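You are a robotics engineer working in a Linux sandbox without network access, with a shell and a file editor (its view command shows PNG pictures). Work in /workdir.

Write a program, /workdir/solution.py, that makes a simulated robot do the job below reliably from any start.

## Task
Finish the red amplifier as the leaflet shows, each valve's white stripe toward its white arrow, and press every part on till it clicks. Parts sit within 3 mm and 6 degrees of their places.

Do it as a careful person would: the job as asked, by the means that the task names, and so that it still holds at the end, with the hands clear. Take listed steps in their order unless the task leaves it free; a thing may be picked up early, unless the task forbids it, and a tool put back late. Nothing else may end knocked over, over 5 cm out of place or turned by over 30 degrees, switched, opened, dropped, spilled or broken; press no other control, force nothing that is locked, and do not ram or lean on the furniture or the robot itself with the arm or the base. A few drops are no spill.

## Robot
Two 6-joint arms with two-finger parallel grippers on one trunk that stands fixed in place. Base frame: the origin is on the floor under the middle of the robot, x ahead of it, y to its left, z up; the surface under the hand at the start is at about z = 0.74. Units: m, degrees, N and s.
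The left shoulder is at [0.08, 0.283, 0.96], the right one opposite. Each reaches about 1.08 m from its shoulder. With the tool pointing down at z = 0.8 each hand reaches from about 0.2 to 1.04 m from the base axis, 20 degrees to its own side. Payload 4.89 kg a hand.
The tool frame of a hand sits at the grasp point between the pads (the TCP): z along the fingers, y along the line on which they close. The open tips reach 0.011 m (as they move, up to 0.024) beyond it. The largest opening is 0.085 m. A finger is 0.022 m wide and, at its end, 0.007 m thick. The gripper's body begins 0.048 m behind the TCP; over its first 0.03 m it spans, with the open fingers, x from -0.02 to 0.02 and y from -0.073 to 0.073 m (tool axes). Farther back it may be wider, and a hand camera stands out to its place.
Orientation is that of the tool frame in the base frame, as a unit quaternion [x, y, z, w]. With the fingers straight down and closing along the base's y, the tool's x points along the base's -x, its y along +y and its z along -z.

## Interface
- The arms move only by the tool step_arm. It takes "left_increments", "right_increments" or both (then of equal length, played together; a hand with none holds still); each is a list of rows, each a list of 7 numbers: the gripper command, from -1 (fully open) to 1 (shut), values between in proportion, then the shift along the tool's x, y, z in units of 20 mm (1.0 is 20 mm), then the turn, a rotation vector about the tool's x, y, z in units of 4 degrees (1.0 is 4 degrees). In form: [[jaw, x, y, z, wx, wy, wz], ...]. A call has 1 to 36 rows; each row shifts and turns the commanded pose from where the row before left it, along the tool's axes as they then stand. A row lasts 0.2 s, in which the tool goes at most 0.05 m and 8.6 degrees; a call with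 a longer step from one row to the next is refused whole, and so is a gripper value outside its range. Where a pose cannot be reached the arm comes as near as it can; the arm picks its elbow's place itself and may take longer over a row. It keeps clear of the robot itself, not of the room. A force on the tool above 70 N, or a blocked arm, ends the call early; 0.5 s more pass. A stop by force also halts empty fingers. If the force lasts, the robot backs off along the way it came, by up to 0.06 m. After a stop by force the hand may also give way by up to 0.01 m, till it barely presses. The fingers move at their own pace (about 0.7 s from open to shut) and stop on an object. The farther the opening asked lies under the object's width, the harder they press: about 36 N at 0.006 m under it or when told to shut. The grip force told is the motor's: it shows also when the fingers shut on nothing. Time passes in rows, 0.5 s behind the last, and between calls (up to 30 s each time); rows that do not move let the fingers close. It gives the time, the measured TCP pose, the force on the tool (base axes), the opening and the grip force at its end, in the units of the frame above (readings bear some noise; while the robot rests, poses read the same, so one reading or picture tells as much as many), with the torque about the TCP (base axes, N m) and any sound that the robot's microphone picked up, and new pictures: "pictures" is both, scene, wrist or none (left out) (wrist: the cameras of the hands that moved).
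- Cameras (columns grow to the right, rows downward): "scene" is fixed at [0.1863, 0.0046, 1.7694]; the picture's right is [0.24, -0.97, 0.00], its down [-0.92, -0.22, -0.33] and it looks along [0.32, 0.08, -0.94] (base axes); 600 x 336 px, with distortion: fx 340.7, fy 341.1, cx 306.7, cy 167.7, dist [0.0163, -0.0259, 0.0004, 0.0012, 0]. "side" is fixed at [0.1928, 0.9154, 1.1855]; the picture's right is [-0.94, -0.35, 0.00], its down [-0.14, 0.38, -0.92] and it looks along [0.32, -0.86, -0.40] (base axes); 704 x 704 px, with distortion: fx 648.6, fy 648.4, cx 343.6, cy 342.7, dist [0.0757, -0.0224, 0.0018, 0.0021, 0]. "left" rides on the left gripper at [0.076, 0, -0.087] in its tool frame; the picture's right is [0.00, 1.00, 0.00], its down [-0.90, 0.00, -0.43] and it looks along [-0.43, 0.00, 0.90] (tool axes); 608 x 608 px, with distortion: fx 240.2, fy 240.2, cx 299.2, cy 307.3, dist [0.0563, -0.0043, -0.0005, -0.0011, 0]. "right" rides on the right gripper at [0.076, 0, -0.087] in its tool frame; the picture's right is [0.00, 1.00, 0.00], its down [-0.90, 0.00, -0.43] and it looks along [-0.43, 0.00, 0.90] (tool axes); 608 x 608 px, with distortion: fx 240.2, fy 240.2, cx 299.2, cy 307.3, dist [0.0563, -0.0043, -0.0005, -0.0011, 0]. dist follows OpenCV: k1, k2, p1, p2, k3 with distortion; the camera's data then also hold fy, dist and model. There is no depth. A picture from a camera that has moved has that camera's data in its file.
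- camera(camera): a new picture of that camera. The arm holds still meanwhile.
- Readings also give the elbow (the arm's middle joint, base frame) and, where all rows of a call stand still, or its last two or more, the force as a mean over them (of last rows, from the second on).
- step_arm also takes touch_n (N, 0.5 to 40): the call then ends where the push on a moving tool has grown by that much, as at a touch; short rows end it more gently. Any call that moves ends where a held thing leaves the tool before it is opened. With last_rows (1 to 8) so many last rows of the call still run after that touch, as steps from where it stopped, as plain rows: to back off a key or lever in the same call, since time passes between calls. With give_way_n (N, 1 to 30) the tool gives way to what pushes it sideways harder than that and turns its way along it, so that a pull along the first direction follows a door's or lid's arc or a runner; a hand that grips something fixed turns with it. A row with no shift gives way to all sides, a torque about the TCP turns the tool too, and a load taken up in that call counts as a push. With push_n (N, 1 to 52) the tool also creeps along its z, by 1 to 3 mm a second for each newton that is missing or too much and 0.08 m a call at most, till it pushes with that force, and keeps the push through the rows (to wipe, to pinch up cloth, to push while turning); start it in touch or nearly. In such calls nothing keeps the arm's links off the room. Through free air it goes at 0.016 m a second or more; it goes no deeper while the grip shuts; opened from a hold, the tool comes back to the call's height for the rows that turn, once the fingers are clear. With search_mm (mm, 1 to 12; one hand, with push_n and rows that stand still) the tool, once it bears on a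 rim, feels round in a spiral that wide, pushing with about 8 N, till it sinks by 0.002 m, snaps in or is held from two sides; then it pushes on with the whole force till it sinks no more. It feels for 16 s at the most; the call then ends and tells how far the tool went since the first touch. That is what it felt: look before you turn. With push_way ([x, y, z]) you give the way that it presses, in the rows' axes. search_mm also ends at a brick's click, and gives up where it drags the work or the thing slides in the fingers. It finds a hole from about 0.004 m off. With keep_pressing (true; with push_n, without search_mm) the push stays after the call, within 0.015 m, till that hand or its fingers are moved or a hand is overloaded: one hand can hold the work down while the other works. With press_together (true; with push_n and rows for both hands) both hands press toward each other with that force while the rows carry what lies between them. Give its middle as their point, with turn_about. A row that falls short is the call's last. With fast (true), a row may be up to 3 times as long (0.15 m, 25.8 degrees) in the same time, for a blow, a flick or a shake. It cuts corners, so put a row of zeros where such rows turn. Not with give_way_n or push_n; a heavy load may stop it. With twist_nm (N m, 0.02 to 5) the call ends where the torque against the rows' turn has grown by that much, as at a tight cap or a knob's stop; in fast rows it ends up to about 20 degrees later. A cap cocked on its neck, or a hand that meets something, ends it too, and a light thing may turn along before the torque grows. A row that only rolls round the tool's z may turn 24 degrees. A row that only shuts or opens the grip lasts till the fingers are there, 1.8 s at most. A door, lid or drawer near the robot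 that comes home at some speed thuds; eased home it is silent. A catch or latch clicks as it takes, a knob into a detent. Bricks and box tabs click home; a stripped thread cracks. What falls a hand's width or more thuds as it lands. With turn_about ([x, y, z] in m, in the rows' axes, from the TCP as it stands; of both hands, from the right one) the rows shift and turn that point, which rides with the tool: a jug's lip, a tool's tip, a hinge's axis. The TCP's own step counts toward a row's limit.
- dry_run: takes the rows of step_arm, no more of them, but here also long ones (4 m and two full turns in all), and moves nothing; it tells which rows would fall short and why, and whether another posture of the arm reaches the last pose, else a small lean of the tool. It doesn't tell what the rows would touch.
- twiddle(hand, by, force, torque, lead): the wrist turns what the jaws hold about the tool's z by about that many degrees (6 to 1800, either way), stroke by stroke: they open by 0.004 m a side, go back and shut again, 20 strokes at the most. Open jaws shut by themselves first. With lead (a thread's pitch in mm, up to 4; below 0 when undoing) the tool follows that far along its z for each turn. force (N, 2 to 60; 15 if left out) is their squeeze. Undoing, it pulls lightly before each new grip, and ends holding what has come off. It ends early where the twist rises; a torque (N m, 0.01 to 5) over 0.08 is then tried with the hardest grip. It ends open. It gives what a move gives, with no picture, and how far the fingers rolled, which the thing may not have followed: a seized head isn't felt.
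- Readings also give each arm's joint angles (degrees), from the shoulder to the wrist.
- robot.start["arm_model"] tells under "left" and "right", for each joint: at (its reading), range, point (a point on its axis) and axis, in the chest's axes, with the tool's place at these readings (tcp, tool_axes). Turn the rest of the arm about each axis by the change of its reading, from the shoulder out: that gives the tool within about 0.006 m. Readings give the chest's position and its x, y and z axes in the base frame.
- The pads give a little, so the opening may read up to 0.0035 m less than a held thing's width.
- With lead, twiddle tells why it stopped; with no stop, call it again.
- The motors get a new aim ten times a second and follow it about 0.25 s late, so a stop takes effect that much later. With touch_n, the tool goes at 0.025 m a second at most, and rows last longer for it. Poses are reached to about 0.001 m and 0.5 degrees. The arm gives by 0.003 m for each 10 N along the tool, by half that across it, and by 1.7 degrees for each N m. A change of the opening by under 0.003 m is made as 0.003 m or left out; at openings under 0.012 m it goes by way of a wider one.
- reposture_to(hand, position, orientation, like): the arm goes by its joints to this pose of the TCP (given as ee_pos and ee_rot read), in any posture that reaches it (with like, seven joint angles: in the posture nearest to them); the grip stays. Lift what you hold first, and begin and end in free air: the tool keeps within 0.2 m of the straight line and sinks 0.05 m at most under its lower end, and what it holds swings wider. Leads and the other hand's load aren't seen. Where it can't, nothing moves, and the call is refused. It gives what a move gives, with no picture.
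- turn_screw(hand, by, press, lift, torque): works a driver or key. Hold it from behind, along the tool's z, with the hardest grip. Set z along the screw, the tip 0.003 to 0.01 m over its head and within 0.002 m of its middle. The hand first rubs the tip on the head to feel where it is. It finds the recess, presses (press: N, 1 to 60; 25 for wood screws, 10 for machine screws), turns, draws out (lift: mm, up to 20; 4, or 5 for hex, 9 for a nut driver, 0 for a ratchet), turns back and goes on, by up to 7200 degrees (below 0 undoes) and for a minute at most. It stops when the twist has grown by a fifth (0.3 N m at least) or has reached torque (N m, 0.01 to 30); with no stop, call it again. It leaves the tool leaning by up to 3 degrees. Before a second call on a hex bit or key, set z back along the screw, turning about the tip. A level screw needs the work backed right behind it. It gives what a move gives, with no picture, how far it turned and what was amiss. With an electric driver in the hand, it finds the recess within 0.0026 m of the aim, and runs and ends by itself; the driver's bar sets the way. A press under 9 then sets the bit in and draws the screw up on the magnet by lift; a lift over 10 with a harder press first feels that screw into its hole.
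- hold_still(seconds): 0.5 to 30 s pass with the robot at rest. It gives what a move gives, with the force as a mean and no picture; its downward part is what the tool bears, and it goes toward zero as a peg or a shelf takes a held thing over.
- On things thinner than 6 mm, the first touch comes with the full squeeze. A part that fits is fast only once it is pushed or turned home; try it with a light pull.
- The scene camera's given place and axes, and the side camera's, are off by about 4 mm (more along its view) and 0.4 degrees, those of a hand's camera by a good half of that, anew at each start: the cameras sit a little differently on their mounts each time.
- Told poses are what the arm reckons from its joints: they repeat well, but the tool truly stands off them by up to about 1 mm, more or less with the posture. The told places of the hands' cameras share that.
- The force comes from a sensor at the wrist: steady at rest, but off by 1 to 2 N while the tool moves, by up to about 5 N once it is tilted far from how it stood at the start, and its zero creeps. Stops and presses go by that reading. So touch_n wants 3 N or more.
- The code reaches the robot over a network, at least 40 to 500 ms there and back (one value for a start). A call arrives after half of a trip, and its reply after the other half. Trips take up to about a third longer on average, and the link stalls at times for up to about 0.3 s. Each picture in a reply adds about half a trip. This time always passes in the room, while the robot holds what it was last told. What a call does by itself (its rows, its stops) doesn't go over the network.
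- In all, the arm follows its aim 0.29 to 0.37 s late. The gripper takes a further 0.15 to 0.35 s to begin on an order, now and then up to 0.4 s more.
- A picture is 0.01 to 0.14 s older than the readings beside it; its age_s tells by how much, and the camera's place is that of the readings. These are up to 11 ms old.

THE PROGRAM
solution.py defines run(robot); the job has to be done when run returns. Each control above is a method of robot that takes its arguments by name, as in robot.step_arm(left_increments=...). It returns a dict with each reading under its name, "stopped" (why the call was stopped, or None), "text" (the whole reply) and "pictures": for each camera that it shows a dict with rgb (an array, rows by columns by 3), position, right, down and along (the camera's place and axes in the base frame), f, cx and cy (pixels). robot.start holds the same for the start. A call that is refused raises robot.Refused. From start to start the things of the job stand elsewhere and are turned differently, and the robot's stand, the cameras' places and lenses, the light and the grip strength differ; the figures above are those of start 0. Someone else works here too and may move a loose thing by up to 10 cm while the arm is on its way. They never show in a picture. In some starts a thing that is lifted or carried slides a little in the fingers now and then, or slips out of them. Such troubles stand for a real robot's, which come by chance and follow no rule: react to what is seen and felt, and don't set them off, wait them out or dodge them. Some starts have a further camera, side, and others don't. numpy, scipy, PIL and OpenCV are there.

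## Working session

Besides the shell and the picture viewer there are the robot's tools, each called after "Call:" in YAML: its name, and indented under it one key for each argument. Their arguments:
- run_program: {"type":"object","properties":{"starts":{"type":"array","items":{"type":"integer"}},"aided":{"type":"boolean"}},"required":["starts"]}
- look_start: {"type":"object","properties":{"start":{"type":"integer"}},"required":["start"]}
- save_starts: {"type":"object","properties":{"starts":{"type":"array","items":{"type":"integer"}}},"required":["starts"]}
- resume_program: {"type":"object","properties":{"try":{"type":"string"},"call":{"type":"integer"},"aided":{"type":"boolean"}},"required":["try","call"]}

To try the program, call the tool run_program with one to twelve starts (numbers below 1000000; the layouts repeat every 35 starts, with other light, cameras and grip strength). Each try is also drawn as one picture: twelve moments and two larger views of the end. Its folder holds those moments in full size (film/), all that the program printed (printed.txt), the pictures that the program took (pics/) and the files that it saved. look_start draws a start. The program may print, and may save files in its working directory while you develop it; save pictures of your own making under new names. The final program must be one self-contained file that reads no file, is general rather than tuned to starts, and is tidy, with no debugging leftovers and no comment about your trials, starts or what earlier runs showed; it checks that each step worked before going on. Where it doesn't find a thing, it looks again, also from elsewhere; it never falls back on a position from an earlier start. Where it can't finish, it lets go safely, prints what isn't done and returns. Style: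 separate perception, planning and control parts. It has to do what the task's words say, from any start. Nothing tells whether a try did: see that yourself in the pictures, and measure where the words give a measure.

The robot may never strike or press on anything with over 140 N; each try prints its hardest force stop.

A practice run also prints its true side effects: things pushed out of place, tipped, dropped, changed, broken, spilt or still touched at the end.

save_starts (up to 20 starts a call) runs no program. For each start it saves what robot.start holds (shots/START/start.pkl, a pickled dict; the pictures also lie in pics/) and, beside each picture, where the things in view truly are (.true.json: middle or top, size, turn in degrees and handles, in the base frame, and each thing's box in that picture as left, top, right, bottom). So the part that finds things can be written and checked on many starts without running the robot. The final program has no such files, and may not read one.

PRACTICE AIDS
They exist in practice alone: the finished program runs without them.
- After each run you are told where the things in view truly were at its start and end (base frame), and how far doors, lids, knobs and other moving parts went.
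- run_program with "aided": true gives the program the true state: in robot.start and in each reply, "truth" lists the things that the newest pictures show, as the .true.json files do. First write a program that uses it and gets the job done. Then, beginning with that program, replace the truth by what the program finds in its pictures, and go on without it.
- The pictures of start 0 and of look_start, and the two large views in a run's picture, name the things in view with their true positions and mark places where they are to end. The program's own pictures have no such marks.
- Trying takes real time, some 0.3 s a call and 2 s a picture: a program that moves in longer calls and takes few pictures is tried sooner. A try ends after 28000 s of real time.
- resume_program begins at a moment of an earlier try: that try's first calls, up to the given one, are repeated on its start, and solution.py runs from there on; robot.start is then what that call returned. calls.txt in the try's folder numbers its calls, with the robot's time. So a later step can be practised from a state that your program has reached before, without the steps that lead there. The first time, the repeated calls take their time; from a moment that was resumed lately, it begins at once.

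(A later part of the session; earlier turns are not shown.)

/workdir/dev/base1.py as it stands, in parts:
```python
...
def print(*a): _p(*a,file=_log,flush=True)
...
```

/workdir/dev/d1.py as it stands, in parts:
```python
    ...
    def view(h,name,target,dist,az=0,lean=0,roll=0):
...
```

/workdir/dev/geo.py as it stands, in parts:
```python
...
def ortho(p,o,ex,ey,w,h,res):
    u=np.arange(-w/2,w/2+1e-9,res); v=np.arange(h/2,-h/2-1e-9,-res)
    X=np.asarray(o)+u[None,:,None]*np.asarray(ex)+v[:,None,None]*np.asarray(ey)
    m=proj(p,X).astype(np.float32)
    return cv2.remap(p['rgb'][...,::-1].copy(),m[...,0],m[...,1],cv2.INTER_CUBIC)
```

```bash
cd /workdir/dev; cat > src/00_head.py <<'E'
"""Finish the valve amplifier: valves, shields, knobs and the jack adapter, in the leaflet's order.

The file has four parts: the shapes of the things, perception, planning and control.
Lengths are in metres and angles in degrees, all in the base frame unless said otherwise.
"""
from dataclasses import dataclass, field, replace
from functools import lru_cache
from itertools import product

import cv2
import numpy as np
from scipy.optimize import least_squares
from scipy.spatial.transform import Rotation

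MM = 0.001
UP = np.array([0.0, 0.0, 1.0])
TABLE = 0.74
HANDS = ("left", "right")
SIDE = {"left": 1, "right": -1}


def unit(v):
    v = np.asarray(v, float)
    return v / np.maximum(np.linalg.norm(v, axis=-1, keepdims=True), 1e-12)


def dot(a, b):
    return np.sum(a * b, axis=-1)


def turn(axis, angle):
    """Rotation matrices about axes by angles; both may be stacks."""
    return Rotation.from_rotvec(unit(axis) * np.radians(angle)[..., None]).as_matrix()


def frame(z, x):
    """Rotation matrices with the given z axis and an x axis as near to x as can be."""
    z, x = np.broadcast_arrays(unit(z), np.asarray(x, float))
    x = unit(x - z * dot(x, z)[..., None])
    return np.stack([x, np.cross(z, x), z], axis=-1)


def direction(bearing, lean=90.0):
    """Unit vectors that lean from straight up toward a bearing."""
    b, t = np.broadcast_arrays(np.radians(bearing), np.radians(lean))
    return np.stack([np.sin(t) * np.cos(b), np.sin(t) * np.sin(b), np.cos(t)], axis=-1)


def bearing_of(v):
    return np.degrees(np.arctan2(v[..., 1], v[..., 0]))


def angle_between(a, b):
    return np.degrees(np.arccos(np.clip(dot(unit(a), unit(b)), -1, 1)))


def wrap(angle):
    return (angle + 180) % 360 - 180

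E
cat > ds.py <<'E'
import glob,pickle,cv2,numpy as np,os
np.set_printoptions(precision=4,suppress=True,linewidth=200)
STARTS=list(range(105,140))
def folder(n): return sorted(glob.glob(f'/workdir/runs/01[4-7]_start{n}'))[-1]
def load(n):
    d=folder(n); M=pickle.load(open(d+'/meta.pkl','rb')); fs=sorted(f for f in glob.glob(d+'/pics/*.png') if not os.path.basename(f).startswith('000'))
    assert len(fs)==len(M['meta'])
    for m,f in zip(M['meta'],fs): m['file']=f
    return M['meta']
def picture(m):
    p=dict(m['cam']); p['rgb']=cv2.imread(m['file'])[...,::-1].copy(); return p
def sel(meta,hand,prefix): return [m for m in meta if (hand is None or m['hand']==hand) and m['name'].startswith(prefix)]
def truth(meta,name,first=None):
    best=[]
    for m in ([first] if first else [])+meta:
        t=[x for x in m['truth'] if x['name']==name]
        if len(t)>len(best): best=t
    return best
def mont(ims,cols,out='/tmp/m.png'):
    ims=[cv2.cvtColor(i,cv2.COLOR_GRAY2BGR) if i.ndim==2 else i for i in ims]
    while len(ims)%cols: ims.append(ims[0]*0)
    cv2.imwrite(out,np.vstack([np.hstack(ims[i:i+cols]) for i in range(0,len(ims),cols)]))
def label(im,t,y=12): 
    im=np.ascontiguousarray(im); cv2.putText(im,str(t),(3,y),0,0.45,(0,0,0),3); cv2.putText(im,str(t),(3,y),0,0.45,(0,255,255),1); return im
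E
cat > t1.py <<'E'
from ds import *; import geo
ims=[]
for n in STARTS:
    M=load(n); m=sel(M,'right','amp0')[0]; A=truth(M,'headphone amplifier',m)[0]; p=picture(m)
    for k in('position','right','down','along'): p[k]=np.array(p[k])
    y=np.radians(A['yaw']); ex=np.array([np.cos(y),np.sin(y),0]); ey=np.array([-ex[1],ex[0],0])
    ims.append(label(geo.ortho(p,[*A['centre'][:2],0.783],ex,ey,0.24,0.21,0.001),n))
mont(ims,7)
E
python3 t1.py
```

```text
(no output)
```

View /tmp/m.png

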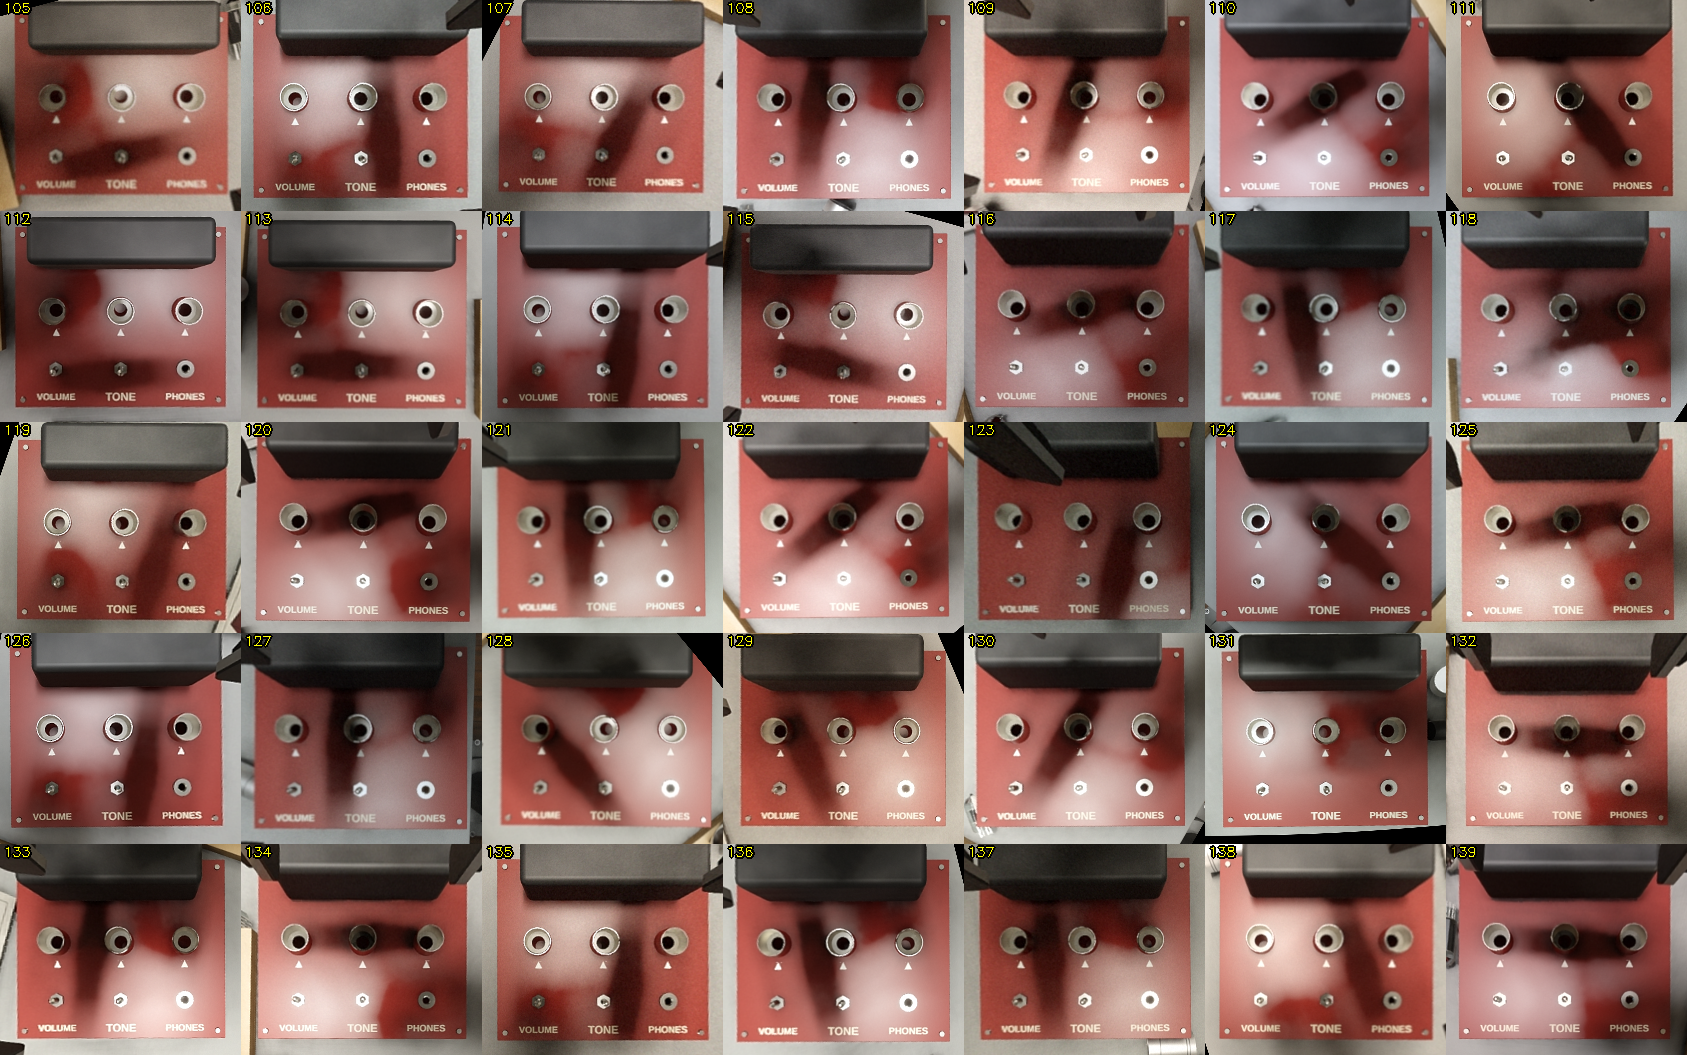

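```bash
cd /workdir/dev; cat > src/20_view.py <<'E'

# ---------------------------------------------------------------------------------------------
# Perception
# ---------------------------------------------------------------------------------------------

CLEAR_ROWS = 338    # a hand camera sees past the open fingers down to this row


class View:
    """One undistorted, white-balanced picture with its camera's pose and its edge and colour maps."""

    def __init__(self, picture, mount=np.zeros(6), rows=CLEAR_ROWS):
        self.lens = np.array([[picture["f"], 0, picture["cx"]],
                              [0, picture.get("fy", picture["f"]), picture["cy"]], [0, 0, 1]])
        axes = np.array([picture["right"], picture["down"], picture["along"]], float).T
        self.told = np.array(picture["position"], float), Rotation.from_matrix(axes).as_matrix()
        self.set_mount(mount)
        rgb = np.ascontiguousarray(picture["rgb"])
        dist = np.array(picture.get("dist", np.zeros(5)), float)
        maps = cv2.initUndistortRectifyMap(self.lens, dist, None, self.lens, (rgb.shape[1], rows), cv2.CV_32FC1)
        self.rgb = self.balance(cv2.remap(rgb.astype(np.float32), *maps, cv2.INTER_CUBIC).clip(0, 255))
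        inside = cv2.remap(np.ones(rgb.shape[:2], np.float32), *maps, cv2.INTER_LINEAR) > 0.999
        self.valid = cv2.erode(np.float32(inside), np.ones((7, 7)), borderValue=0)
        self.layers = {}

    def set_mount(self, mount):
        """Correct the told pose by a shift (m) and a turn (rad) in the camera's own axes."""
        eye, axes = self.told
        self.eye = eye + axes @ mount[:3]
        self.axes = axes @ Rotation.from_rotvec(mount[3:]).as_matrix()
        self.matrix = self.lens @ self.axes.T

    @staticmethod
    def balance(rgb):
        """Scale the channels so that the commonest pale colour, the table's, is a middle grey."""
        small = cv2.resize(rgb, None, fx=0.25, fy=0.25, interpolation=cv2.INTER_AREA).reshape(-1, 3) + 1
        tint = np.log(small[:, ::2] / small[:, 1:2])
        pale = small[:, 1] > 50
        centre = np.zeros(2)
        for radius in (0.25, 0.15, 0.08, 0.05):
            near = pale & (np.linalg.norm(tint - centre, axis=1) < radius)
            if near.sum() < 50:
                return rgb
            centre = np.median(tint[near], axis=0)
        gain = 150 / np.clip(np.percentile(small[near, 1], 70), 80, 220)
        return rgb * np.float32(gain * np.exp([-centre[0], 0, -centre[1]]))

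    def project(self, points):
        """Pixels of points, as complex numbers: column + 1j * row."""
        q = (points - self.eye) @ self.matrix.T
        depth = np.maximum(q[..., 2], 1e-3)
        return (q[..., 0] + 1j * q[..., 1]) / depth

    def cast(self, pixels, height):
        """Where the rays through pixels meet the level plane at a height."""
        ray = np.stack([pixels.real, pixels.imag, np.ones(np.shape(pixels))], -1) @ np.linalg.inv(self.matrix).T
        return self.eye + ray * ((height - self.eye[2]) / np.minimum(ray[..., 2], -1e-3))[..., None]

    def read(self, layer, pixels):
        """A layer's values at pixels; zero outside the picture."""
        image = self.layer(layer)
        flat = np.ravel(pixels).astype(np.complex64)
        grid = np.resize(flat, (flat.size // 1024 + 1, 1024)).view(np.float32).reshape(-1, 1024, 2)
        values = cv2.remap(image, grid, None, cv2.INTER_LINEAR)
        return values.reshape(-1, *image.shape[2:])[:flat.size].reshape(np.shape(pixels) + image.shape[2:])

    def layer(self, name):
        if name not in self.layers:
            kind, *arguments = name if isinstance(name, tuple) else (name,)
            image = getattr(self, "make_" + kind)(*arguments)
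            self.layers[name] = np.float32(image * (self.valid[..., None] if image.ndim == 3 else self.valid))
        return self.layers[name]

    def make_seen(self):
        return self.valid

    def make_slope(self):
        """Gradient of lightness and of two tints, in units of the picture's grain: 3 x (dx, dy)."""
        r, g, b = np.log(self.rgb + 25).transpose(2, 0, 1)
        slopes = []
        for channel, blur, floor in (((r + 2 * g + b) / 4, 0.7, 0.012), (r - g, 1.1, 0.012), (g - b, 1.1, 0.012)):
            smooth = cv2.GaussianBlur(channel, (0, 0), blur)
            dx, dy = cv2.Scharr(smooth, -1, 1, 0) / 32, cv2.Scharr(smooth, -1, 0, 1) / 32
            grain = np.median(np.hypot(dx, dy)[self.valid > 0])
            slopes += [d / np.hypot(floor, 2.5 * grain) for d in (dx, dy)]
        return np.dstack(slopes)

    def make_ridge(self):
        """Thinned edges as vectors of doubled angle, of length 0 (faint) to 1 (plain)."""
        slope = self.layer("slope")
        gradient = slope[..., 0::2] + 1j * slope[..., 1::2]
        doubled = (gradient ** 2).sum(-1)
        size = np.abs(doubled) + 1e-6
        across = np.sqrt(doubled / size)
        columns, rows = np.meshgrid(*(np.arange(n, dtype=np.float32) for n in size.shape[::-1]))
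        beside = [cv2.remap(size, columns + k * across.real, rows + k * across.imag, cv2.INTER_LINEAR)
                  for k in (-1.5, 1.5)]
        crest = np.clip(2 * (size - np.maximum(*beside)) / size + 0.5, 0, 1)
        sharp = np.maximum(size - np.minimum(*beside), 0)
        ridge = doubled / size * crest * sharp / (sharp + 1)
        return np.dstack([ridge.real, ridge.imag])

    def make_edges(self, blur):
        return cv2.GaussianBlur(self.layer("ridge"), (0, 0), blur) * np.hypot(1, 1.2 * blur)

    def make_colour(self, name):
        """How well each pixel has the colour of that name, from 0 to 1."""
        r, g, b = np.log(cv2.GaussianBlur(self.rgb, (0, 0), 0.8) + 10).transpose(2, 0, 1)

        def above(value, low, high):
            return np.clip((value - low) / (high - low), 0, 1)

        tinted = above(np.hypot(r - g, g - b), 0.1, 0.22)
        return {"red": lambda: above(r - g, 0.1, 0.3) * above(r - g - 2 * np.abs(g - b), 0, 0.15),
                "wood": lambda: above(g - b, 0.1, 0.22) * above(r - g, 0.03, 0.08) * above(g - b - r + g, -0.1, 0),
                "tinted": lambda: tinted,
                "pale": lambda: (1 - tinted) * above(g, 4.2, 4.6),
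                "dark": lambda: above(-np.maximum(r, g), -4.65, -4.2)}[name]()

E
cat > lib.py <<'E'
import glob
_src=''.join(open(f).read() for f in sorted(glob.glob('/workdir/dev/src/*.py')))
open('/tmp/all_src.py','w').write(_src)
exec(compile(_src,'/tmp/all_src.py','exec'))
from ds import *
import time
def bgr(v): return np.ascontiguousarray(np.clip(v.rgb[...,::-1],0,255).astype(np.uint8))
def show_field(f):
    h=(np.degrees(np.arctan2(f[...,1],f[...,0]))%360/2).astype(np.uint8); m=np.clip(np.hypot(f[...,0],f[...,1])*255,0,255).astype(np.uint8)
    return cv2.cvtColor(np.dstack([h,h*0+170,m]),cv2.COLOR_HSV2BGR)
E
cat > t2.py <<'E'
from lib import *
ims=[]
for n,h,nm in [(107,'left','high1'),(107,'right','high1'),(110,'left','mid0'),(126,'left','close|tall valve|0|0'),(138,'right','mid0')]:
    t=time.time(); v=View(picture(sel(load(n),h,nm)[0])); t1=time.time(); e=v.layer('ridge'); print(t1-t,time.time()-t1)
    c=np.dstack([v.layer(('colour',k)) for k in('dark','wood','red')])
    ims+=[bgr(v),show_field(e),(c*255).astype(np.uint8)]
mont(ims,3)
E
python3 t2.py
```

```text
0.0684058666229248 0.15497589111328125
0.06017184257507324 0.10024166107177734
0.0608983039855957 0.10034346580505371
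0.05996060371398926 0.1102299690246582
0.06931543350219727 0.13354825973510742
```

View /tmp/m.png

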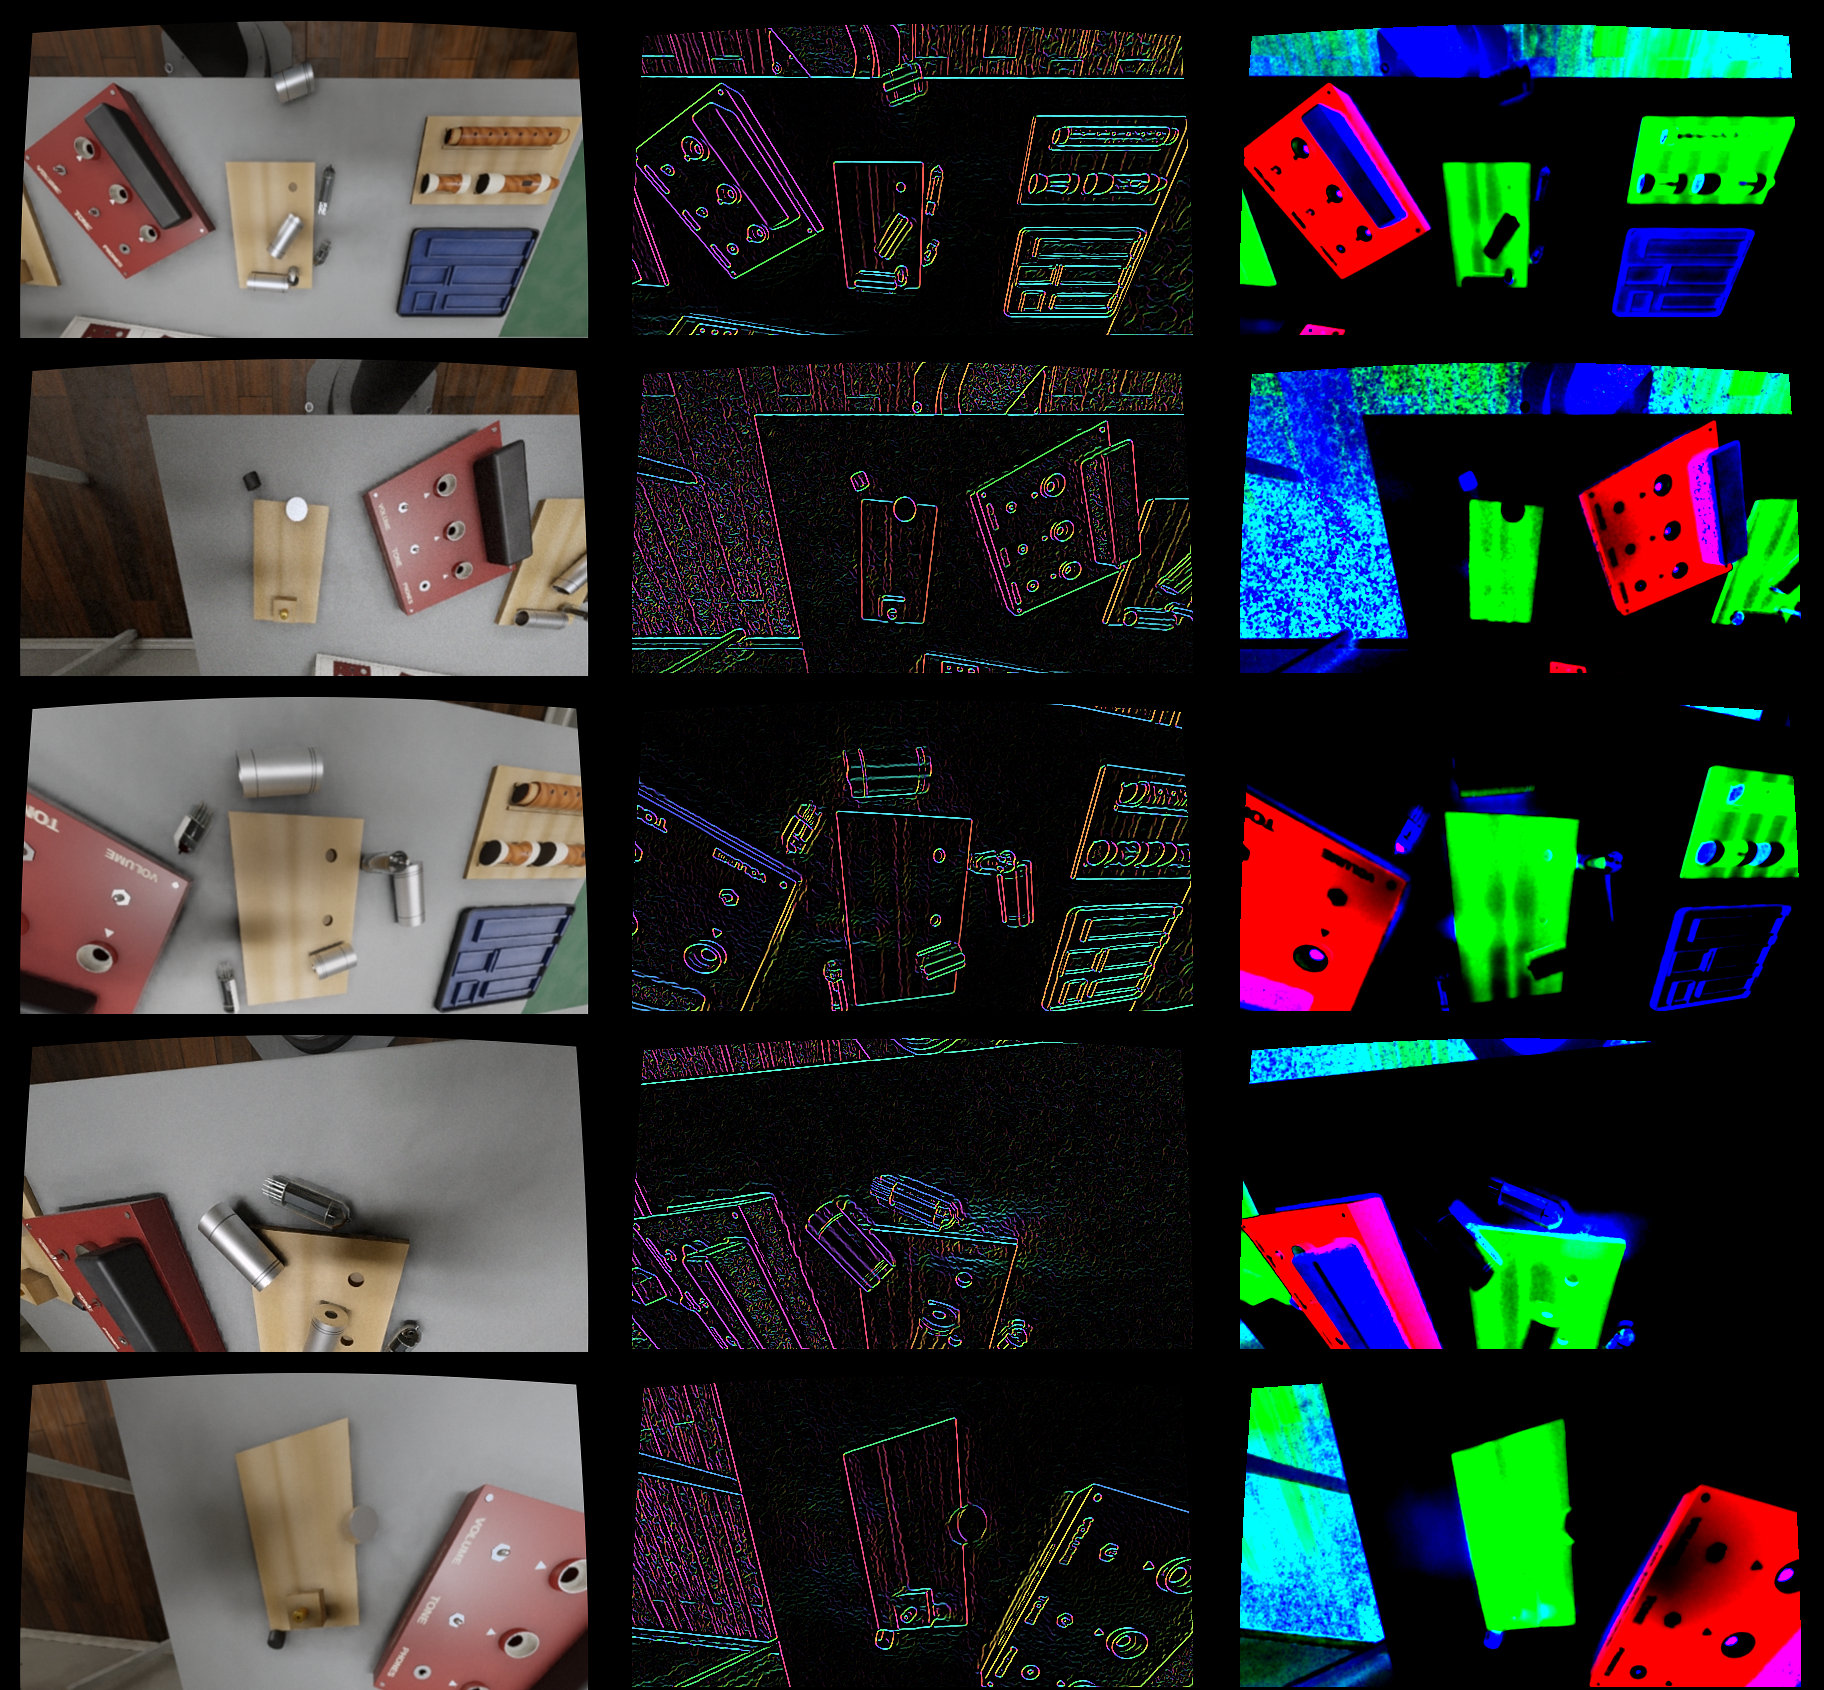

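```bash
cd /workdir/dev; python3 - <<'E'
import re
s=open('src/20_view.py').read()
s=s.replace('''        return cv2.GaussianBlur(self.layer("ridge"), (0, 0), blur) * np.hypot(1, 1.2 * blur)
''','''        edges = cv2.GaussianBlur(self.layer("ridge"), (0, 0), blur) * np.hypot(1, 1.5 * blur)
        return edges / np.maximum(np.linalg.norm(edges, axis=-1, keepdims=True), 1)
''')
s=s.replace("above(r - g, 0.03, 0.08) * above(g - b - r + g, -0.1, 0)","above(r - g, 0, 0.04) * above(g - b - r + g, -0.1, 0)")
open('src/20_view.py','w').write(s)
E
cat > src/10_shapes.py <<'E'

# ---------------------------------------------------------------------------------------------
# Shapes of the things. Their figures are given in mm, in each thing's own frame.
# An edge sample is a row: point, tangent, weight, and the way it must face to be seen (or zero).
# ---------------------------------------------------------------------------------------------

def line(a, b, n, weight=1.0, facing=(0, 0, 0)):
    a, b = np.array(a, float), np.array(b, float)
    return [[*(a + (b - a) * (i + 0.5) / n) * MM, *unit(b - a), weight, *facing] for i in range(n)]


def polygon(corners, z, n, weight=1.0):
    return [s for a, b in zip(corners, [*corners[1:], corners[0]]) for s in line((*a, z), (*b, z), n, weight)]


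def rectangle(x0, x1, y0, y1, z, n, weight=1.0):
    return polygon([(x0, y0), (x1, y0), (x1, y1), (x0, y1)], z, n, weight)


def arc(centre, radius, n, weight=1.0, span=(0, 360), facing=(0, 0, 0)):
    angles = span[0] + (np.arange(n) + 0.5) / n * (span[1] - span[0])
    return [[*(centre + radius * direction(a)) * MM, *direction(a + 90), weight, *facing] for a in angles]


def spots(xs, ys, zs):
    return np.array(list(product(xs, ys, zs)), float) * MM


@dataclass(eq=False)
class Shape:
    name: str
    edges: np.ndarray
    patches: list                                # (colour, weight, points that have this colour)
    boxes: list = field(default_factory=list)    # (x0, x1, y0, y1, z0, z1) of a fixture's solid blocks
    radius: float = 0.0                          # of a round part; its z runs from foot to head
    length: float = 0.0

    def __post_init__(self):
        self.edges = np.array(self.edges, np.float32)


DECK, RIM = 43, 55
SOCKET_X, SOCKET_Y, CONTROL_Y = (-64, 0, 64), 8, -50

AMPLIFIER = Shape(
    "amplifier",
    rectangle(-105, 105, -90, 90, DECK, 20)
    + [s for x, y in product((-97, 97), (-82, 82)) for s in arc((x, y, DECK + 0.5), 2.7, 8)]
    + [s for x in SOCKET_X for s in polygon([(x, -10.5), (x - 3.5, -18), (x + 3.5, -18)], DECK, 3)]
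    + [s for x in SOCKET_X for s in arc((x, SOCKET_Y, RIM), 13, 16)]
    + arc((64, CONTROL_Y, DECK + 2), 8.5, 16) + arc((64, CONTROL_Y, DECK + 2), 3.3, 8),
    [("red", 1.0, spots((-92, -32, 32, 92), (-62, -25, 25), (DECK,))),
     ("red", -0.5, spots((-60, -20, 20, 60), (60, 72), (88,)))],
    [(-105, 105, -90, 90, 0, DECK), (-80, 80, 45, 88, 0, 88), (-77, 77, -5, 21, 0, RIM), (-72, 72, -58, -42, 0, 57)])

E
cat > src/22_match.py <<'E'

@dataclass(eq=False)
class Thing:
    """A shape at a place. For a round part only the z axis of the rotation counts."""
    shape: Shape
    centre: np.ndarray
    rotation: np.ndarray
    score: float = 0.0

    @property
    def axis(self):
        return self.rotation[:, 2]

    def at(self, points):
        return self.centre + np.asarray(points) @ self.rotation.T

    def local(self, points):
        return (points - self.centre) @ self.rotation


BLURS = np.array([0.6, 1.0, 1.6, 2.5, 4.0, 6.0])


def match(shape, views, centres, rotations, slack):
    """How well the views bear out each of a stack of poses, with edges allowed to be `slack` off."""
    total, sight = np.zeros(len(centres)), np.zeros(len(centres))
    points, tangents, weights, facing = np.split(shape.edges, [3, 6, 7], axis=1)
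    for view in views:
        offset = view.eye - centres
        index = np.flatnonzero(view.read("seen", view.project(centres)) > 0) if shape.radius else np.arange(len(centres))
        if not len(index):
            continue
        offset = offset[index]
        axes = frame(rotations[index, :, 2], offset + 1e-6) if shape.radius else rotations[index]
        matrix = np.float32(view.matrix @ axes)
        origin = np.float32(-offset @ view.matrix.T)

        def image(vectors, shift):
            x, y, z = (matrix[:, k] @ vectors.T.astype(np.float32) + shift * origin[:, k, None] for k in range(3))
            return x + 1j * y, z

        def pixels_of(vectors):
            xy, z = image(vectors, 1)
            return xy / np.maximum(z, 1e-3)

        pixels = pixels_of(points)
        xy, z = image(tangents, 0)
        along = (xy - pixels * z) ** 2
        distance = np.linalg.norm(offset, axis=1)
        blur = BLURS[np.argmin(np.abs(np.log(BLURS * np.median(distance) / (slack * view.lens[0, 0]))))]
        edges = view.read(("edges", blur), pixels)
        agreement = -(edges[..., 0] * along.real + edges[..., 1] * along.imag) / (np.abs(along) + 1e-9)
        eye = np.einsum("ni,nij->nj", offset, axes)
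        shown = weights.T * (eye @ facing.T >= dot(points, facing))
        seen = dot(shown, view.read("seen", pixels)) / shown.sum(1)
        score = dot(shown, agreement) / shown.sum(1)
        for colour, weight, patch in shape.patches:
            score += weight * view.read(("colour", colour), pixels_of(patch)).mean(1)
        trust = seen ** 2 / distance
        total[index] += trust * score / np.maximum(seen, 0.1)
        sight[index] += trust
    return total / (sight + 0.3)


def refine(things, views, spread, sway, rounds=12, slack=None, free=False):
    """Improve poses of one shape by a narrowing random search.

    They shift by about `spread` and turn by about `sway`: on the level, or if `free` in every way.
    """
    shape, count, tries = things[0].shape, len(things), 60 if free else 30
    centres, rotations = np.array([t.centre for t in things]), np.array([t.rotation for t in things])
    random = np.random.default_rng(0)
    for scale in np.geomspace(1, 0.12, rounds):
        shift, twist = random.normal(size=(2, count, tries, 3)) * scale
        shift[:, 0] = twist[:, 0] = 0
        if not free:
            shift[..., 2] = twist[..., :2] = 0
        tried = centres[:, None] + shift * spread
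        turned = Rotation.from_rotvec(twist.reshape(-1, 3) * sway, degrees=True).as_matrix()
        turned = turned.reshape(count, tries, 3, 3) @ rotations[:, None]
        scores = match(shape, views, tried.reshape(-1, 3), turned.reshape(-1, 3, 3),
                       max(spread * scale * 0.8, slack or 0.5 * MM)).reshape(count, tries)
        best = np.arange(count), scores.argmax(1)
        centres, rotations = tried[best], turned[best]
    return [Thing(shape, c, r, s) for c, r, s in zip(centres, rotations, scores[best])]


def best_apart(scores, centres, count, gap):
    """Indices of the best few poses that lie at least `gap` from each other."""
    scores, chosen = np.array(scores, float), []
    while len(chosen) < count and np.isfinite(scores).any():
        chosen.append(int(scores.argmax()))
        scores[np.linalg.norm(centres - centres[chosen[-1]], axis=-1) < gap] = -np.inf
    return chosen


def level_grid(step, height, middle=(0.6, 0.0), half=(0.45, 0.75)):
    xs, ys = (np.arange(m - h, m + h, step) for m, h in zip(middle, half))
    return np.stack([*np.meshgrid(xs, ys, indexing="ij"), np.full((len(xs), len(ys)), height)], -1)


def top_map(views, layer, grid):
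    """A layer's mean over the views, as it lies on a level grid."""
    pixels = [view.project(grid) for view in views]
    seen = sum(view.read("seen", p) for view, p in zip(views, pixels))
    return sum(view.read(layer, p) for view, p in zip(views, pixels)) / np.maximum(seen, 0.5)


def find_fixture(shape, views, places, count=8):
    """The best pose of an upright thing whose foot is at one of the places."""
    yaws = turn(UP, np.arange(0, 360, 10.0))
    centres, rotations = np.repeat(places, len(yaws), 0), np.tile(yaws, (len(places), 1, 1))
    scores = match(shape, views, centres, rotations, 8 * MM)
    seeds = best_apart(scores, np.hstack([centres, 0.1 * rotations[:, :, 0]]), count, 0.03)
    found = refine([Thing(shape, centres[i], rotations[i]) for i in seeds], views, 7 * MM, 4, slack=2 * MM)
    return max(found, key=lambda t: t.score)


def coloured_places(views, colour, height, size, count=150):
    """Places on the table around which most of a square of that size has the colour."""
    step = 0.012
    grid = level_grid(step, TABLE + height)
    share = cv2.blur(top_map(views, ("colour", colour), grid), (round(size / step) | 1,) * 2)
    return grid.reshape(-1, 3)[np.argsort(-share.ravel())[:count]] - height * UP


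def snap_to_edges(view, points, tangents, reach):
    """For edge samples: the nearest like edge within `reach` pixels, the normal and the edge's strength."""
    pixels = view.project(points)
    normal = 1j * (view.project(points + 1e-4 * tangents) - pixels)
    normal /= np.abs(normal) + 1e-12
    steps = np.arange(-reach - 0.5, reach + 0.6, 0.5)
    slope = view.read("slope", pixels[:, None] + steps * normal[:, None])
    along = (slope[..., 0::2] + 1j * slope[..., 1::2]) / normal[:, None, None]
    size = np.sqrt(np.maximum(np.sum(along.real ** 2 - along.imag ** 2, -1), 0))
    before, middle, after = size[:, :-2], size[:, 1:-1], size[:, 2:]
    strength = middle / (middle + 2) * (middle > before) * (middle >= after)
    pick = np.arange(len(points)), np.argmax(strength * np.exp(-0.5 * (steps[1:-1] / reach) ** 2), 1)
    vertex = 0.25 * (before - after)[pick] / np.minimum((before - 2 * middle + after)[pick], -1e-6)
    return pixels + (steps[1:-1][pick[1]] + vertex.clip(-0.5, 0.5)) * normal, normal, strength[pick]


def fit_amplifier(amplifier, views, calibrate=False):
    """Fit the amplifier's pose to its edges; if asked, also the camera's seat on its mount."""
    points, tangents = AMPLIFIER.edges[:, :3], AMPLIFIER.edges[:, 3:6]
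    scale = np.array([MM] * 3 + [np.radians(0.1)] * 3)

    def posed(x):
        if calibrate:
            for view in views:
                view.set_mount(x[3:] * scale)
        return Thing(AMPLIFIER, amplifier.centre + [x[0] * MM, x[1] * MM, 0], turn(UP, x[2]) @ amplifier.rotation)

    x = np.zeros(9 if calibrate else 3)
    for reach in (8, 8, 5, 3, 2, 1.5) if calibrate else (3, 2, 1.5):
        thing = posed(x)
        snaps = [snap_to_edges(view, thing.at(points), tangents @ thing.rotation.T, reach) for view in views]

        def misfit(x):
            placed = posed(x).at(points)
            gaps = [((view.project(placed) - found) / normal).real * strength
                    for view, (found, normal, strength) in zip(views, snaps)]
            return np.concatenate([*gaps, 0.1 * x[3:]])

        x = least_squares(misfit, x, loss="cauchy", f_scale=0.15 * reach, max_nfev=12).x
    thing = posed(x)
    thing.score = match(AMPLIFIER, views, thing.centre[None], thing.rotation[None], 0.7 * MM)[0]
    return thing, x[3:] * scale[:len(x) - 3]

E
cat > t3.py <<'E'
from lib import *
out={}; acc=[0,0,0]; 
g=np.arange(-0.11,0.11,0.00015); gy=np.arange(0.095,-0.095,-0.00015)
for n in STARTS:
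    M=load(n); t=time.time()
    hv=[View(picture(m)) for m in sel(M,None,'high')]
    a=find_fixture(AMPLIFIER,hv,coloured_places(hv,'red',0.043,0.17,40)); t1=time.time()
    T=truth(M,'headphone amplifier',sel(M,None,'high1')[0])[0]
    s=f"{n} coarse {((a.centre-T['centre'])[:2]*1000).round(1)} {wrap(bearing_of(a.rotation[:,0])-T['yaw']):.1f} s={a.score:.2f} t={t1-t:.1f}"
    for h in HANDS:
        ms=sel(M,h,'amp'); T=truth(M,'headphone amplifier',ms[0])[0]
        vs=[View(picture(m)) for m in ms]
        a0=a if np.linalg.norm((a.centre-T['centre'])[:2])<0.02 else find_fixture(AMPLIFIER,vs,coloured_places(vs,'red',0.043,0.17,40))
        t=time.time(); b,mt=fit_amplifier(a0,vs,True); out[n,h]=(b.centre,b.rotation,mt)
        s+=f" | {((b.centre-T['centre'])[:2]*1000).round(1)} {wrap(bearing_of(b.rotation[:,0])-T['yaw']):.1f} s={b.score:.2f} {(mt[:3]*1000).round(1)} {np.degrees(mt[3:]).round(2)}"
        if n%3==0:
          for v in vs:
            for k,z in enumerate((0.043,0.055)):
                P=b.at(np.stack([*np.meshgrid(g,gy),np.full((len(gy),len(g)),z)],-1)); px=v.project(P)
                acc[k]=acc[k]+cv2.remap(v.rgb,px.real.astype('f4'),px.imag.astype('f4'),cv2.INTER_CUBIC)
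            acc[2]+=1
    print(s)
pickle.dump(out,open('calib.pkl','wb'))
for k in range(2): cv2.imwrite(f'/tmp/amp{k}.png',(acc[k]/acc[2])[...,::-1].clip(0,255))
E
python3 t3.py
```

```text
105 coarse [-2.1  1. ] 0.1 s=1.28 t=2.0 | [-0.2  0.8] 0.1 s=1.49 [ 1.5  0.2 -5.9] [-0.52  0.41  0.01] | [0.6 1. ] 0.1 s=1.36 [ 0.9 -1.9  2.3] [-0.84 -0.24 -0.09]
106 coarse [ 1.6 -3.9] 0.4 s=1.15 t=1.8 | [-0.9 -1.8] 0.2 s=1.56 [ 1.9 -1.7 -1.1] [-0.25 -0.27 -0.05] | [-0.2 -1. ] -0.1 s=1.52 [ 1.  -0.6  4.2] [-0.11 -0.09 -0.  ]
107 coarse [ 0.2 -0.8] -0.8 s=1.32 t=1.8 | [ 0.6 -0.9] -0.6 s=1.51 [-0.3 -0.8 -4.2] [-0.21  0.06  0.04] | [ 0.9 -1.4] -0.5 s=1.52 [-2.2  1.  -4.4] [-0.41  0.08  0.03]
108 coarse [-0.6 -0.1] 0.1 s=1.27 t=1.3 | [-0.3  0.5] 0.0 s=1.54 [ 0.4 -0.9 -2.2] [-0.24  0.16 -0.  ] | [-0.9  0.2] 0.1 s=1.50 [-1.3 -1.2  3.6] [-0.03 -0.22 -0.07]
109 coarse [-2.1 -4.6] -0.1 s=1.17 t=1.8 | [0.6 0.2] 0.3 s=1.55 [-0.5 -1.9  5. ] [-0.43  0.41 -0.02] | [ 0.3 -0. ] -0.0 s=1.49 [ 0.5  1.1 -4. ] [-0.5   0.17  0.05]
110 coarse [-1.7  2. ] 0.3 s=1.27 t=1.8 | [-0.1  0.9] 0.1 s=1.48 [0.6 0.2 2.9] [-0.19  0.13  0.04] | [-0.5  0.3] 0.1 s=1.41 [-0.8  0.9 -0.6] [-0.08 -0.23 -0.07]
111 coarse [-1.6 -0.2] 0.4 s=1.03 t=1.6 | [-0.6 -0.5] 0.2 s=1.60 [ 1.4 -2.2 -1.3] [-0.11 -0.03 -0.01] | [-0.6 -0.8] 0.2 s=1.52 [ 2.2 -1.8  0.8] [-0.33 -0.28 -0.06]
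112 coarse [1.7 0.9] 0.3 s=1.31 t=1.6 | [1.  0.3] 0.5 s=1.51 [-1.8 -1.  -2.3] [-0.42  0.09  0.06] | [1.3 0.3] 0.0 s=1.44 [-0.  -1.2  0.1] [-0.27  0.05  0.02]
113 coarse [2.3 0.1] -0.1 s=1.41 t=1.7 | [0.8 0.9] -0.0 s=1.42 [ 1.1 -0.9  0.5] [-0.12 -0.09 -0.05] | [1.5 0.3] -0.2 s=1.41 [ 0.1 -4.1 -2.5] [-0.84 -0.06 -0.04]
114 coarse [-0.1 -0.9] -0.2 s=1.32 t=1.3 | [0.7 0.1] -0.2 s=1.53 [ 3.8 -1.7 -1.2] [-0.3  -0.35 -0.11] | [ 1.2 -0.3] -0.0 s=1.55 [ 2.  -1.8  0.7] [-0.51 -0.18 -0.03]
115 coarse [4.4 0.4] -0.3 s=1.23 t=1.5 | [0.4 0.3] -0.4 s=1.45 [ 0.6 -3.1  1.3] [-0.53  0.36  0.05] | [0.  0.6] -0.4 s=1.37 [ 0.5 -4.7 -6.7] [-0.43 -0.39 -0.04]
116 coarse [-0.8  2.7] -0.0 s=1.26 t=1.5 | [0.7 1. ] -0.1 s=1.55 [0.  0.6 5.3] [0.02 0.16 0.04] | [0.1 1. ] -0.2 s=1.51 [-1.9 -0.9  2.8] [-0.03  0.11  0.06]
117 coarse [-0.4  0.3] -0.1 s=1.41 t=1.3 | [0.8 0. ] 0.1 s=1.50 [ 1.   0.4 -5. ] [-0.35  0.03  0.  ] | [0.1 0.4] -0.2 s=1.46 [-1.1 -0.6  0.3] [-0.49  0.14  0.08]
118 coarse [-4.   0.3] -0.2 s=1.05 t=1.4 | [-0.   0.3] -0.1 s=1.41 [ 0.7  1.4 -1.9] [-0.44  0.03  0.03] | [0.2 0. ] 0.2 s=1.42 [-2.4 -0.7 -0.1] [-0.38  0.04 -0.07]
119 coarse [ 2. -3.] -0.4 s=1.28 t=1.7 | [ 0.3 -1.2] -0.3 s=1.59 [-0.3  0.8 -3.5] [-0.27 -0.12 -0.07] | [ 0.  -1.7] -0.4 s=1.57 [ 1.2 -2.7 -2. ] [-0.14 -0.09 -0.04]
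120 coarse [-2.8  1.1] -0.5 s=1.29 t=1.4 | [-1.1  0.3] -0.3 s=1.56 [ 1.5  1.6 -5.5] [-0.29 -0.08 -0.03] | [-0.8  1.1] -0.5 s=1.51 [2.4 2.3 5.1] [ 0.23 -0.01 -0.  ]
121 coarse [ 0.5 -1.5] 0.4 s=1.36 t=1.7 | [0.1 1. ] 0.5 s=1.56 [ 0.7 -1.7 -1.4] [-0.55  0.32  0.05] | [-0.5  1.1] 0.5 s=1.47 [-0.1 -2.  -4.3] [-0.3   0.01  0.01]
122 coarse [-0.  -0.5] 0.4 s=1.21 t=1.3 | [-0.4  1.1] 0.4 s=1.50 [ 1.  -1.3 -4.1] [-0.01 -0.    0.02] | [-0.5  1.2] 0.4 s=1.41 [ 1.   0.9 -0.9] [ 0.03  0.   -0.01]
123 coarse [-0.9  0.1] 0.1 s=1.45 t=1.3 | [ 9.7 -3.1] 0.1 s=1.53 [ 0.9  1.  -2.6] [-0.3   0.19  0.05] | [-0.2  1.1] 0.2 s=1.65 [-1.6  0.   1.7] [-0.08  0.08  0.05]
124 coarse [-2.6  3.8] 0.1 s=1.30 t=1.2 | [-0.7  0.2] -0.0 s=1.60 [ 0.9  2.4 -4.5] [-0.2  -0.24 -0.07] | [-0.5 -0.1] -0.1 s=1.56 [1.6 0.9 6. ] [-0.02 -0.31 -0.04]
125 coarse [-4.1  1.4] 0.0 s=1.36 t=1.1 | [-0.7  0.4] 0.2 s=1.47 [-0.6  2.1 -2.3] [-0.12  0.05  0.03] | [-0.3  1. ] 0.3 s=1.39 [2.  2.  2.7] [-0.16 -0.19 -0.08]
126 coarse [-2.6 -2.3] 0.2 s=1.17 t=0.7 | [-0.3 -1.1] 0.2 s=1.58 [ 0.2 -1.9  1.5] [-0.38  0.05 -0.02] | [-0.2 -0.3] 0.5 s=1.51 [-1.2  2.4  2.9] [-0.27  0.    0.01]
127 coarse [-1.4  0.7] -0.2 s=1.28 t=0.8 | [0.2 1. ] -0.2 s=1.54 [-1.3  2.4 -1.5] [-0.17  0.15  0.09] | [0.2 0.7] -0.1 s=1.51 [ 0.4 -1.3  2.4] [-0.05  0.04  0.04]
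128 coarse [-5.7  1. ] -0.5 s=1.25 t=0.8 | [-0.7  1. ] -0.4 s=1.57 [-0.5 -2.  -3.7] [-0.64 -0.02  0.01] | [-0.6  0.7] -0.4 s=1.46 [-0.4  0.7  1.3] [-0.68 -0.    0.05]
129 coarse [-1.4  3.1] 0.2 s=1.20 t=0.7 | [-0.2  1. ] 0.3 s=1.58 [-2.6 -0.3  1.6] [-0.22 -0.05 -0.03] | [-0.2  1.3] 0.0 s=1.52 [ 0.8  0.4 -5.5] [-0.13  0.12  0.03]
130 coarse [4.4 1.2] 0.2 s=1.14 t=0.8 | [ 0.5 -0.5] 0.3 s=1.50 [-1.2 -0.4  2.1] [ 0.22  0.02 -0.04] | [ 0.8 -0.3] 0.3 s=1.42 [-0.8 -3.  -3.2] [-0.18 -0.24 -0.05]
131 coarse [-0.8 -2.4] 0.3 s=1.35 t=1.8 | [-69.2 -15.6] -164.4 s=0.94 [-4.7  0.3  2.8] [0.19 0.73 0.04] | [ 0.1 -0.9] 0.5 s=1.48 [-1.3  2.2 -4.3] [-0.03  0.07  0.02]
132 coarse [-2.4 -1. ] 0.3 s=1.20 t=0.9 | [-0.  -0.7] 0.3 s=1.44 [-0.4  0.4  1.9] [-0.28 -0.12 -0.04] | [-0.5  0.3] 0.2 s=1.33 [ 1.4  0.2 -8.6] [-0.46 -0.23 -0.09]
133 coarse [-0.9 -1.9] 0.2 s=1.42 t=1.0 | [-0.1  0. ] 0.2 s=1.59 [ 0.2 -1.6 -0.8] [-0.47  0.22 -0.01] | [0.5 0.4] 0.2 s=1.52 [ 0.5  0.5 -2. ] [-0.28 -0.07 -0.05]
134 coarse [ 0.2 -0.7] -0.3 s=1.16 t=1.1 | [-0.1  0.1] -0.4 s=1.54 [-1.8 -1.1 -2.1] [-0.13 -0.17 -0.02] | [-0.  -0.4] -0.4 s=1.40 [ 2.7  1.1 -1.3] [ 0.08 -0.46 -0.04]
135 coarse [-0.2  0.4] 0.1 s=1.35 t=1.1 | [ 0.5 -0.2] -0.2 s=1.54 [-0.8 -1.3 -0.2] [-0.44 -0.38 -0.02] | [ 0.4 -0.5] 0.0 s=1.52 [ 0.9 -1.4  1.1] [-0.24 -0.03 -0.04]
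136 coarse [-1.3 -1.6] -0.1 s=1.30 t=1.0 | [0.2 0.3] -0.0 s=1.55 [ 1.6 -0.8 -1. ] [-0.41  0.    0.01] | [-0.3  0.5] 0.1 s=1.52 [-1.2 -1.5  1.6] [-0.07 -0.14 -0.04]
137 coarse [3.4 0.6] 0.3 s=1.36 t=1.1 | [ 0.5 -0.1] 0.4 s=1.58 [-0.4 -3.  -1.9] [-0.24  0.05 -0.01] | [ 0.1 -0.1] 0.5 s=1.55 [-0.1 -0.1  0.3] [-0.22 -0.06 -0.03]
138 coarse [-0.1  0.9] -0.4 s=1.53 t=1.1 | [-0.6  0.4] -0.5 s=1.60 [-0.6 -1.7 -1. ] [-0.18  0.01  0.02] | [-0.9 -0.1] -0.3 s=1.50 [ 0.2 -2.1  2. ] [ 0.02 -0.1  -0.04]
139 coarse [0.3 1.9] -0.2 s=1.19 t=1.3 | [-0.2  0.6] -0.0 s=1.54 [ 2.4  1.3 -5.2] [ 0.12 -0.13 -0.05] | [0.1 0.3] -0.1 s=1.45 [-1.6 -0.6  1.1] [-0.24  0.   -0.03][ WARN:0@164.770] global loadsave.cpp:1063 imwrite_ Unsupported depth image for selected encoder is fallbacked to CV_8U.
```

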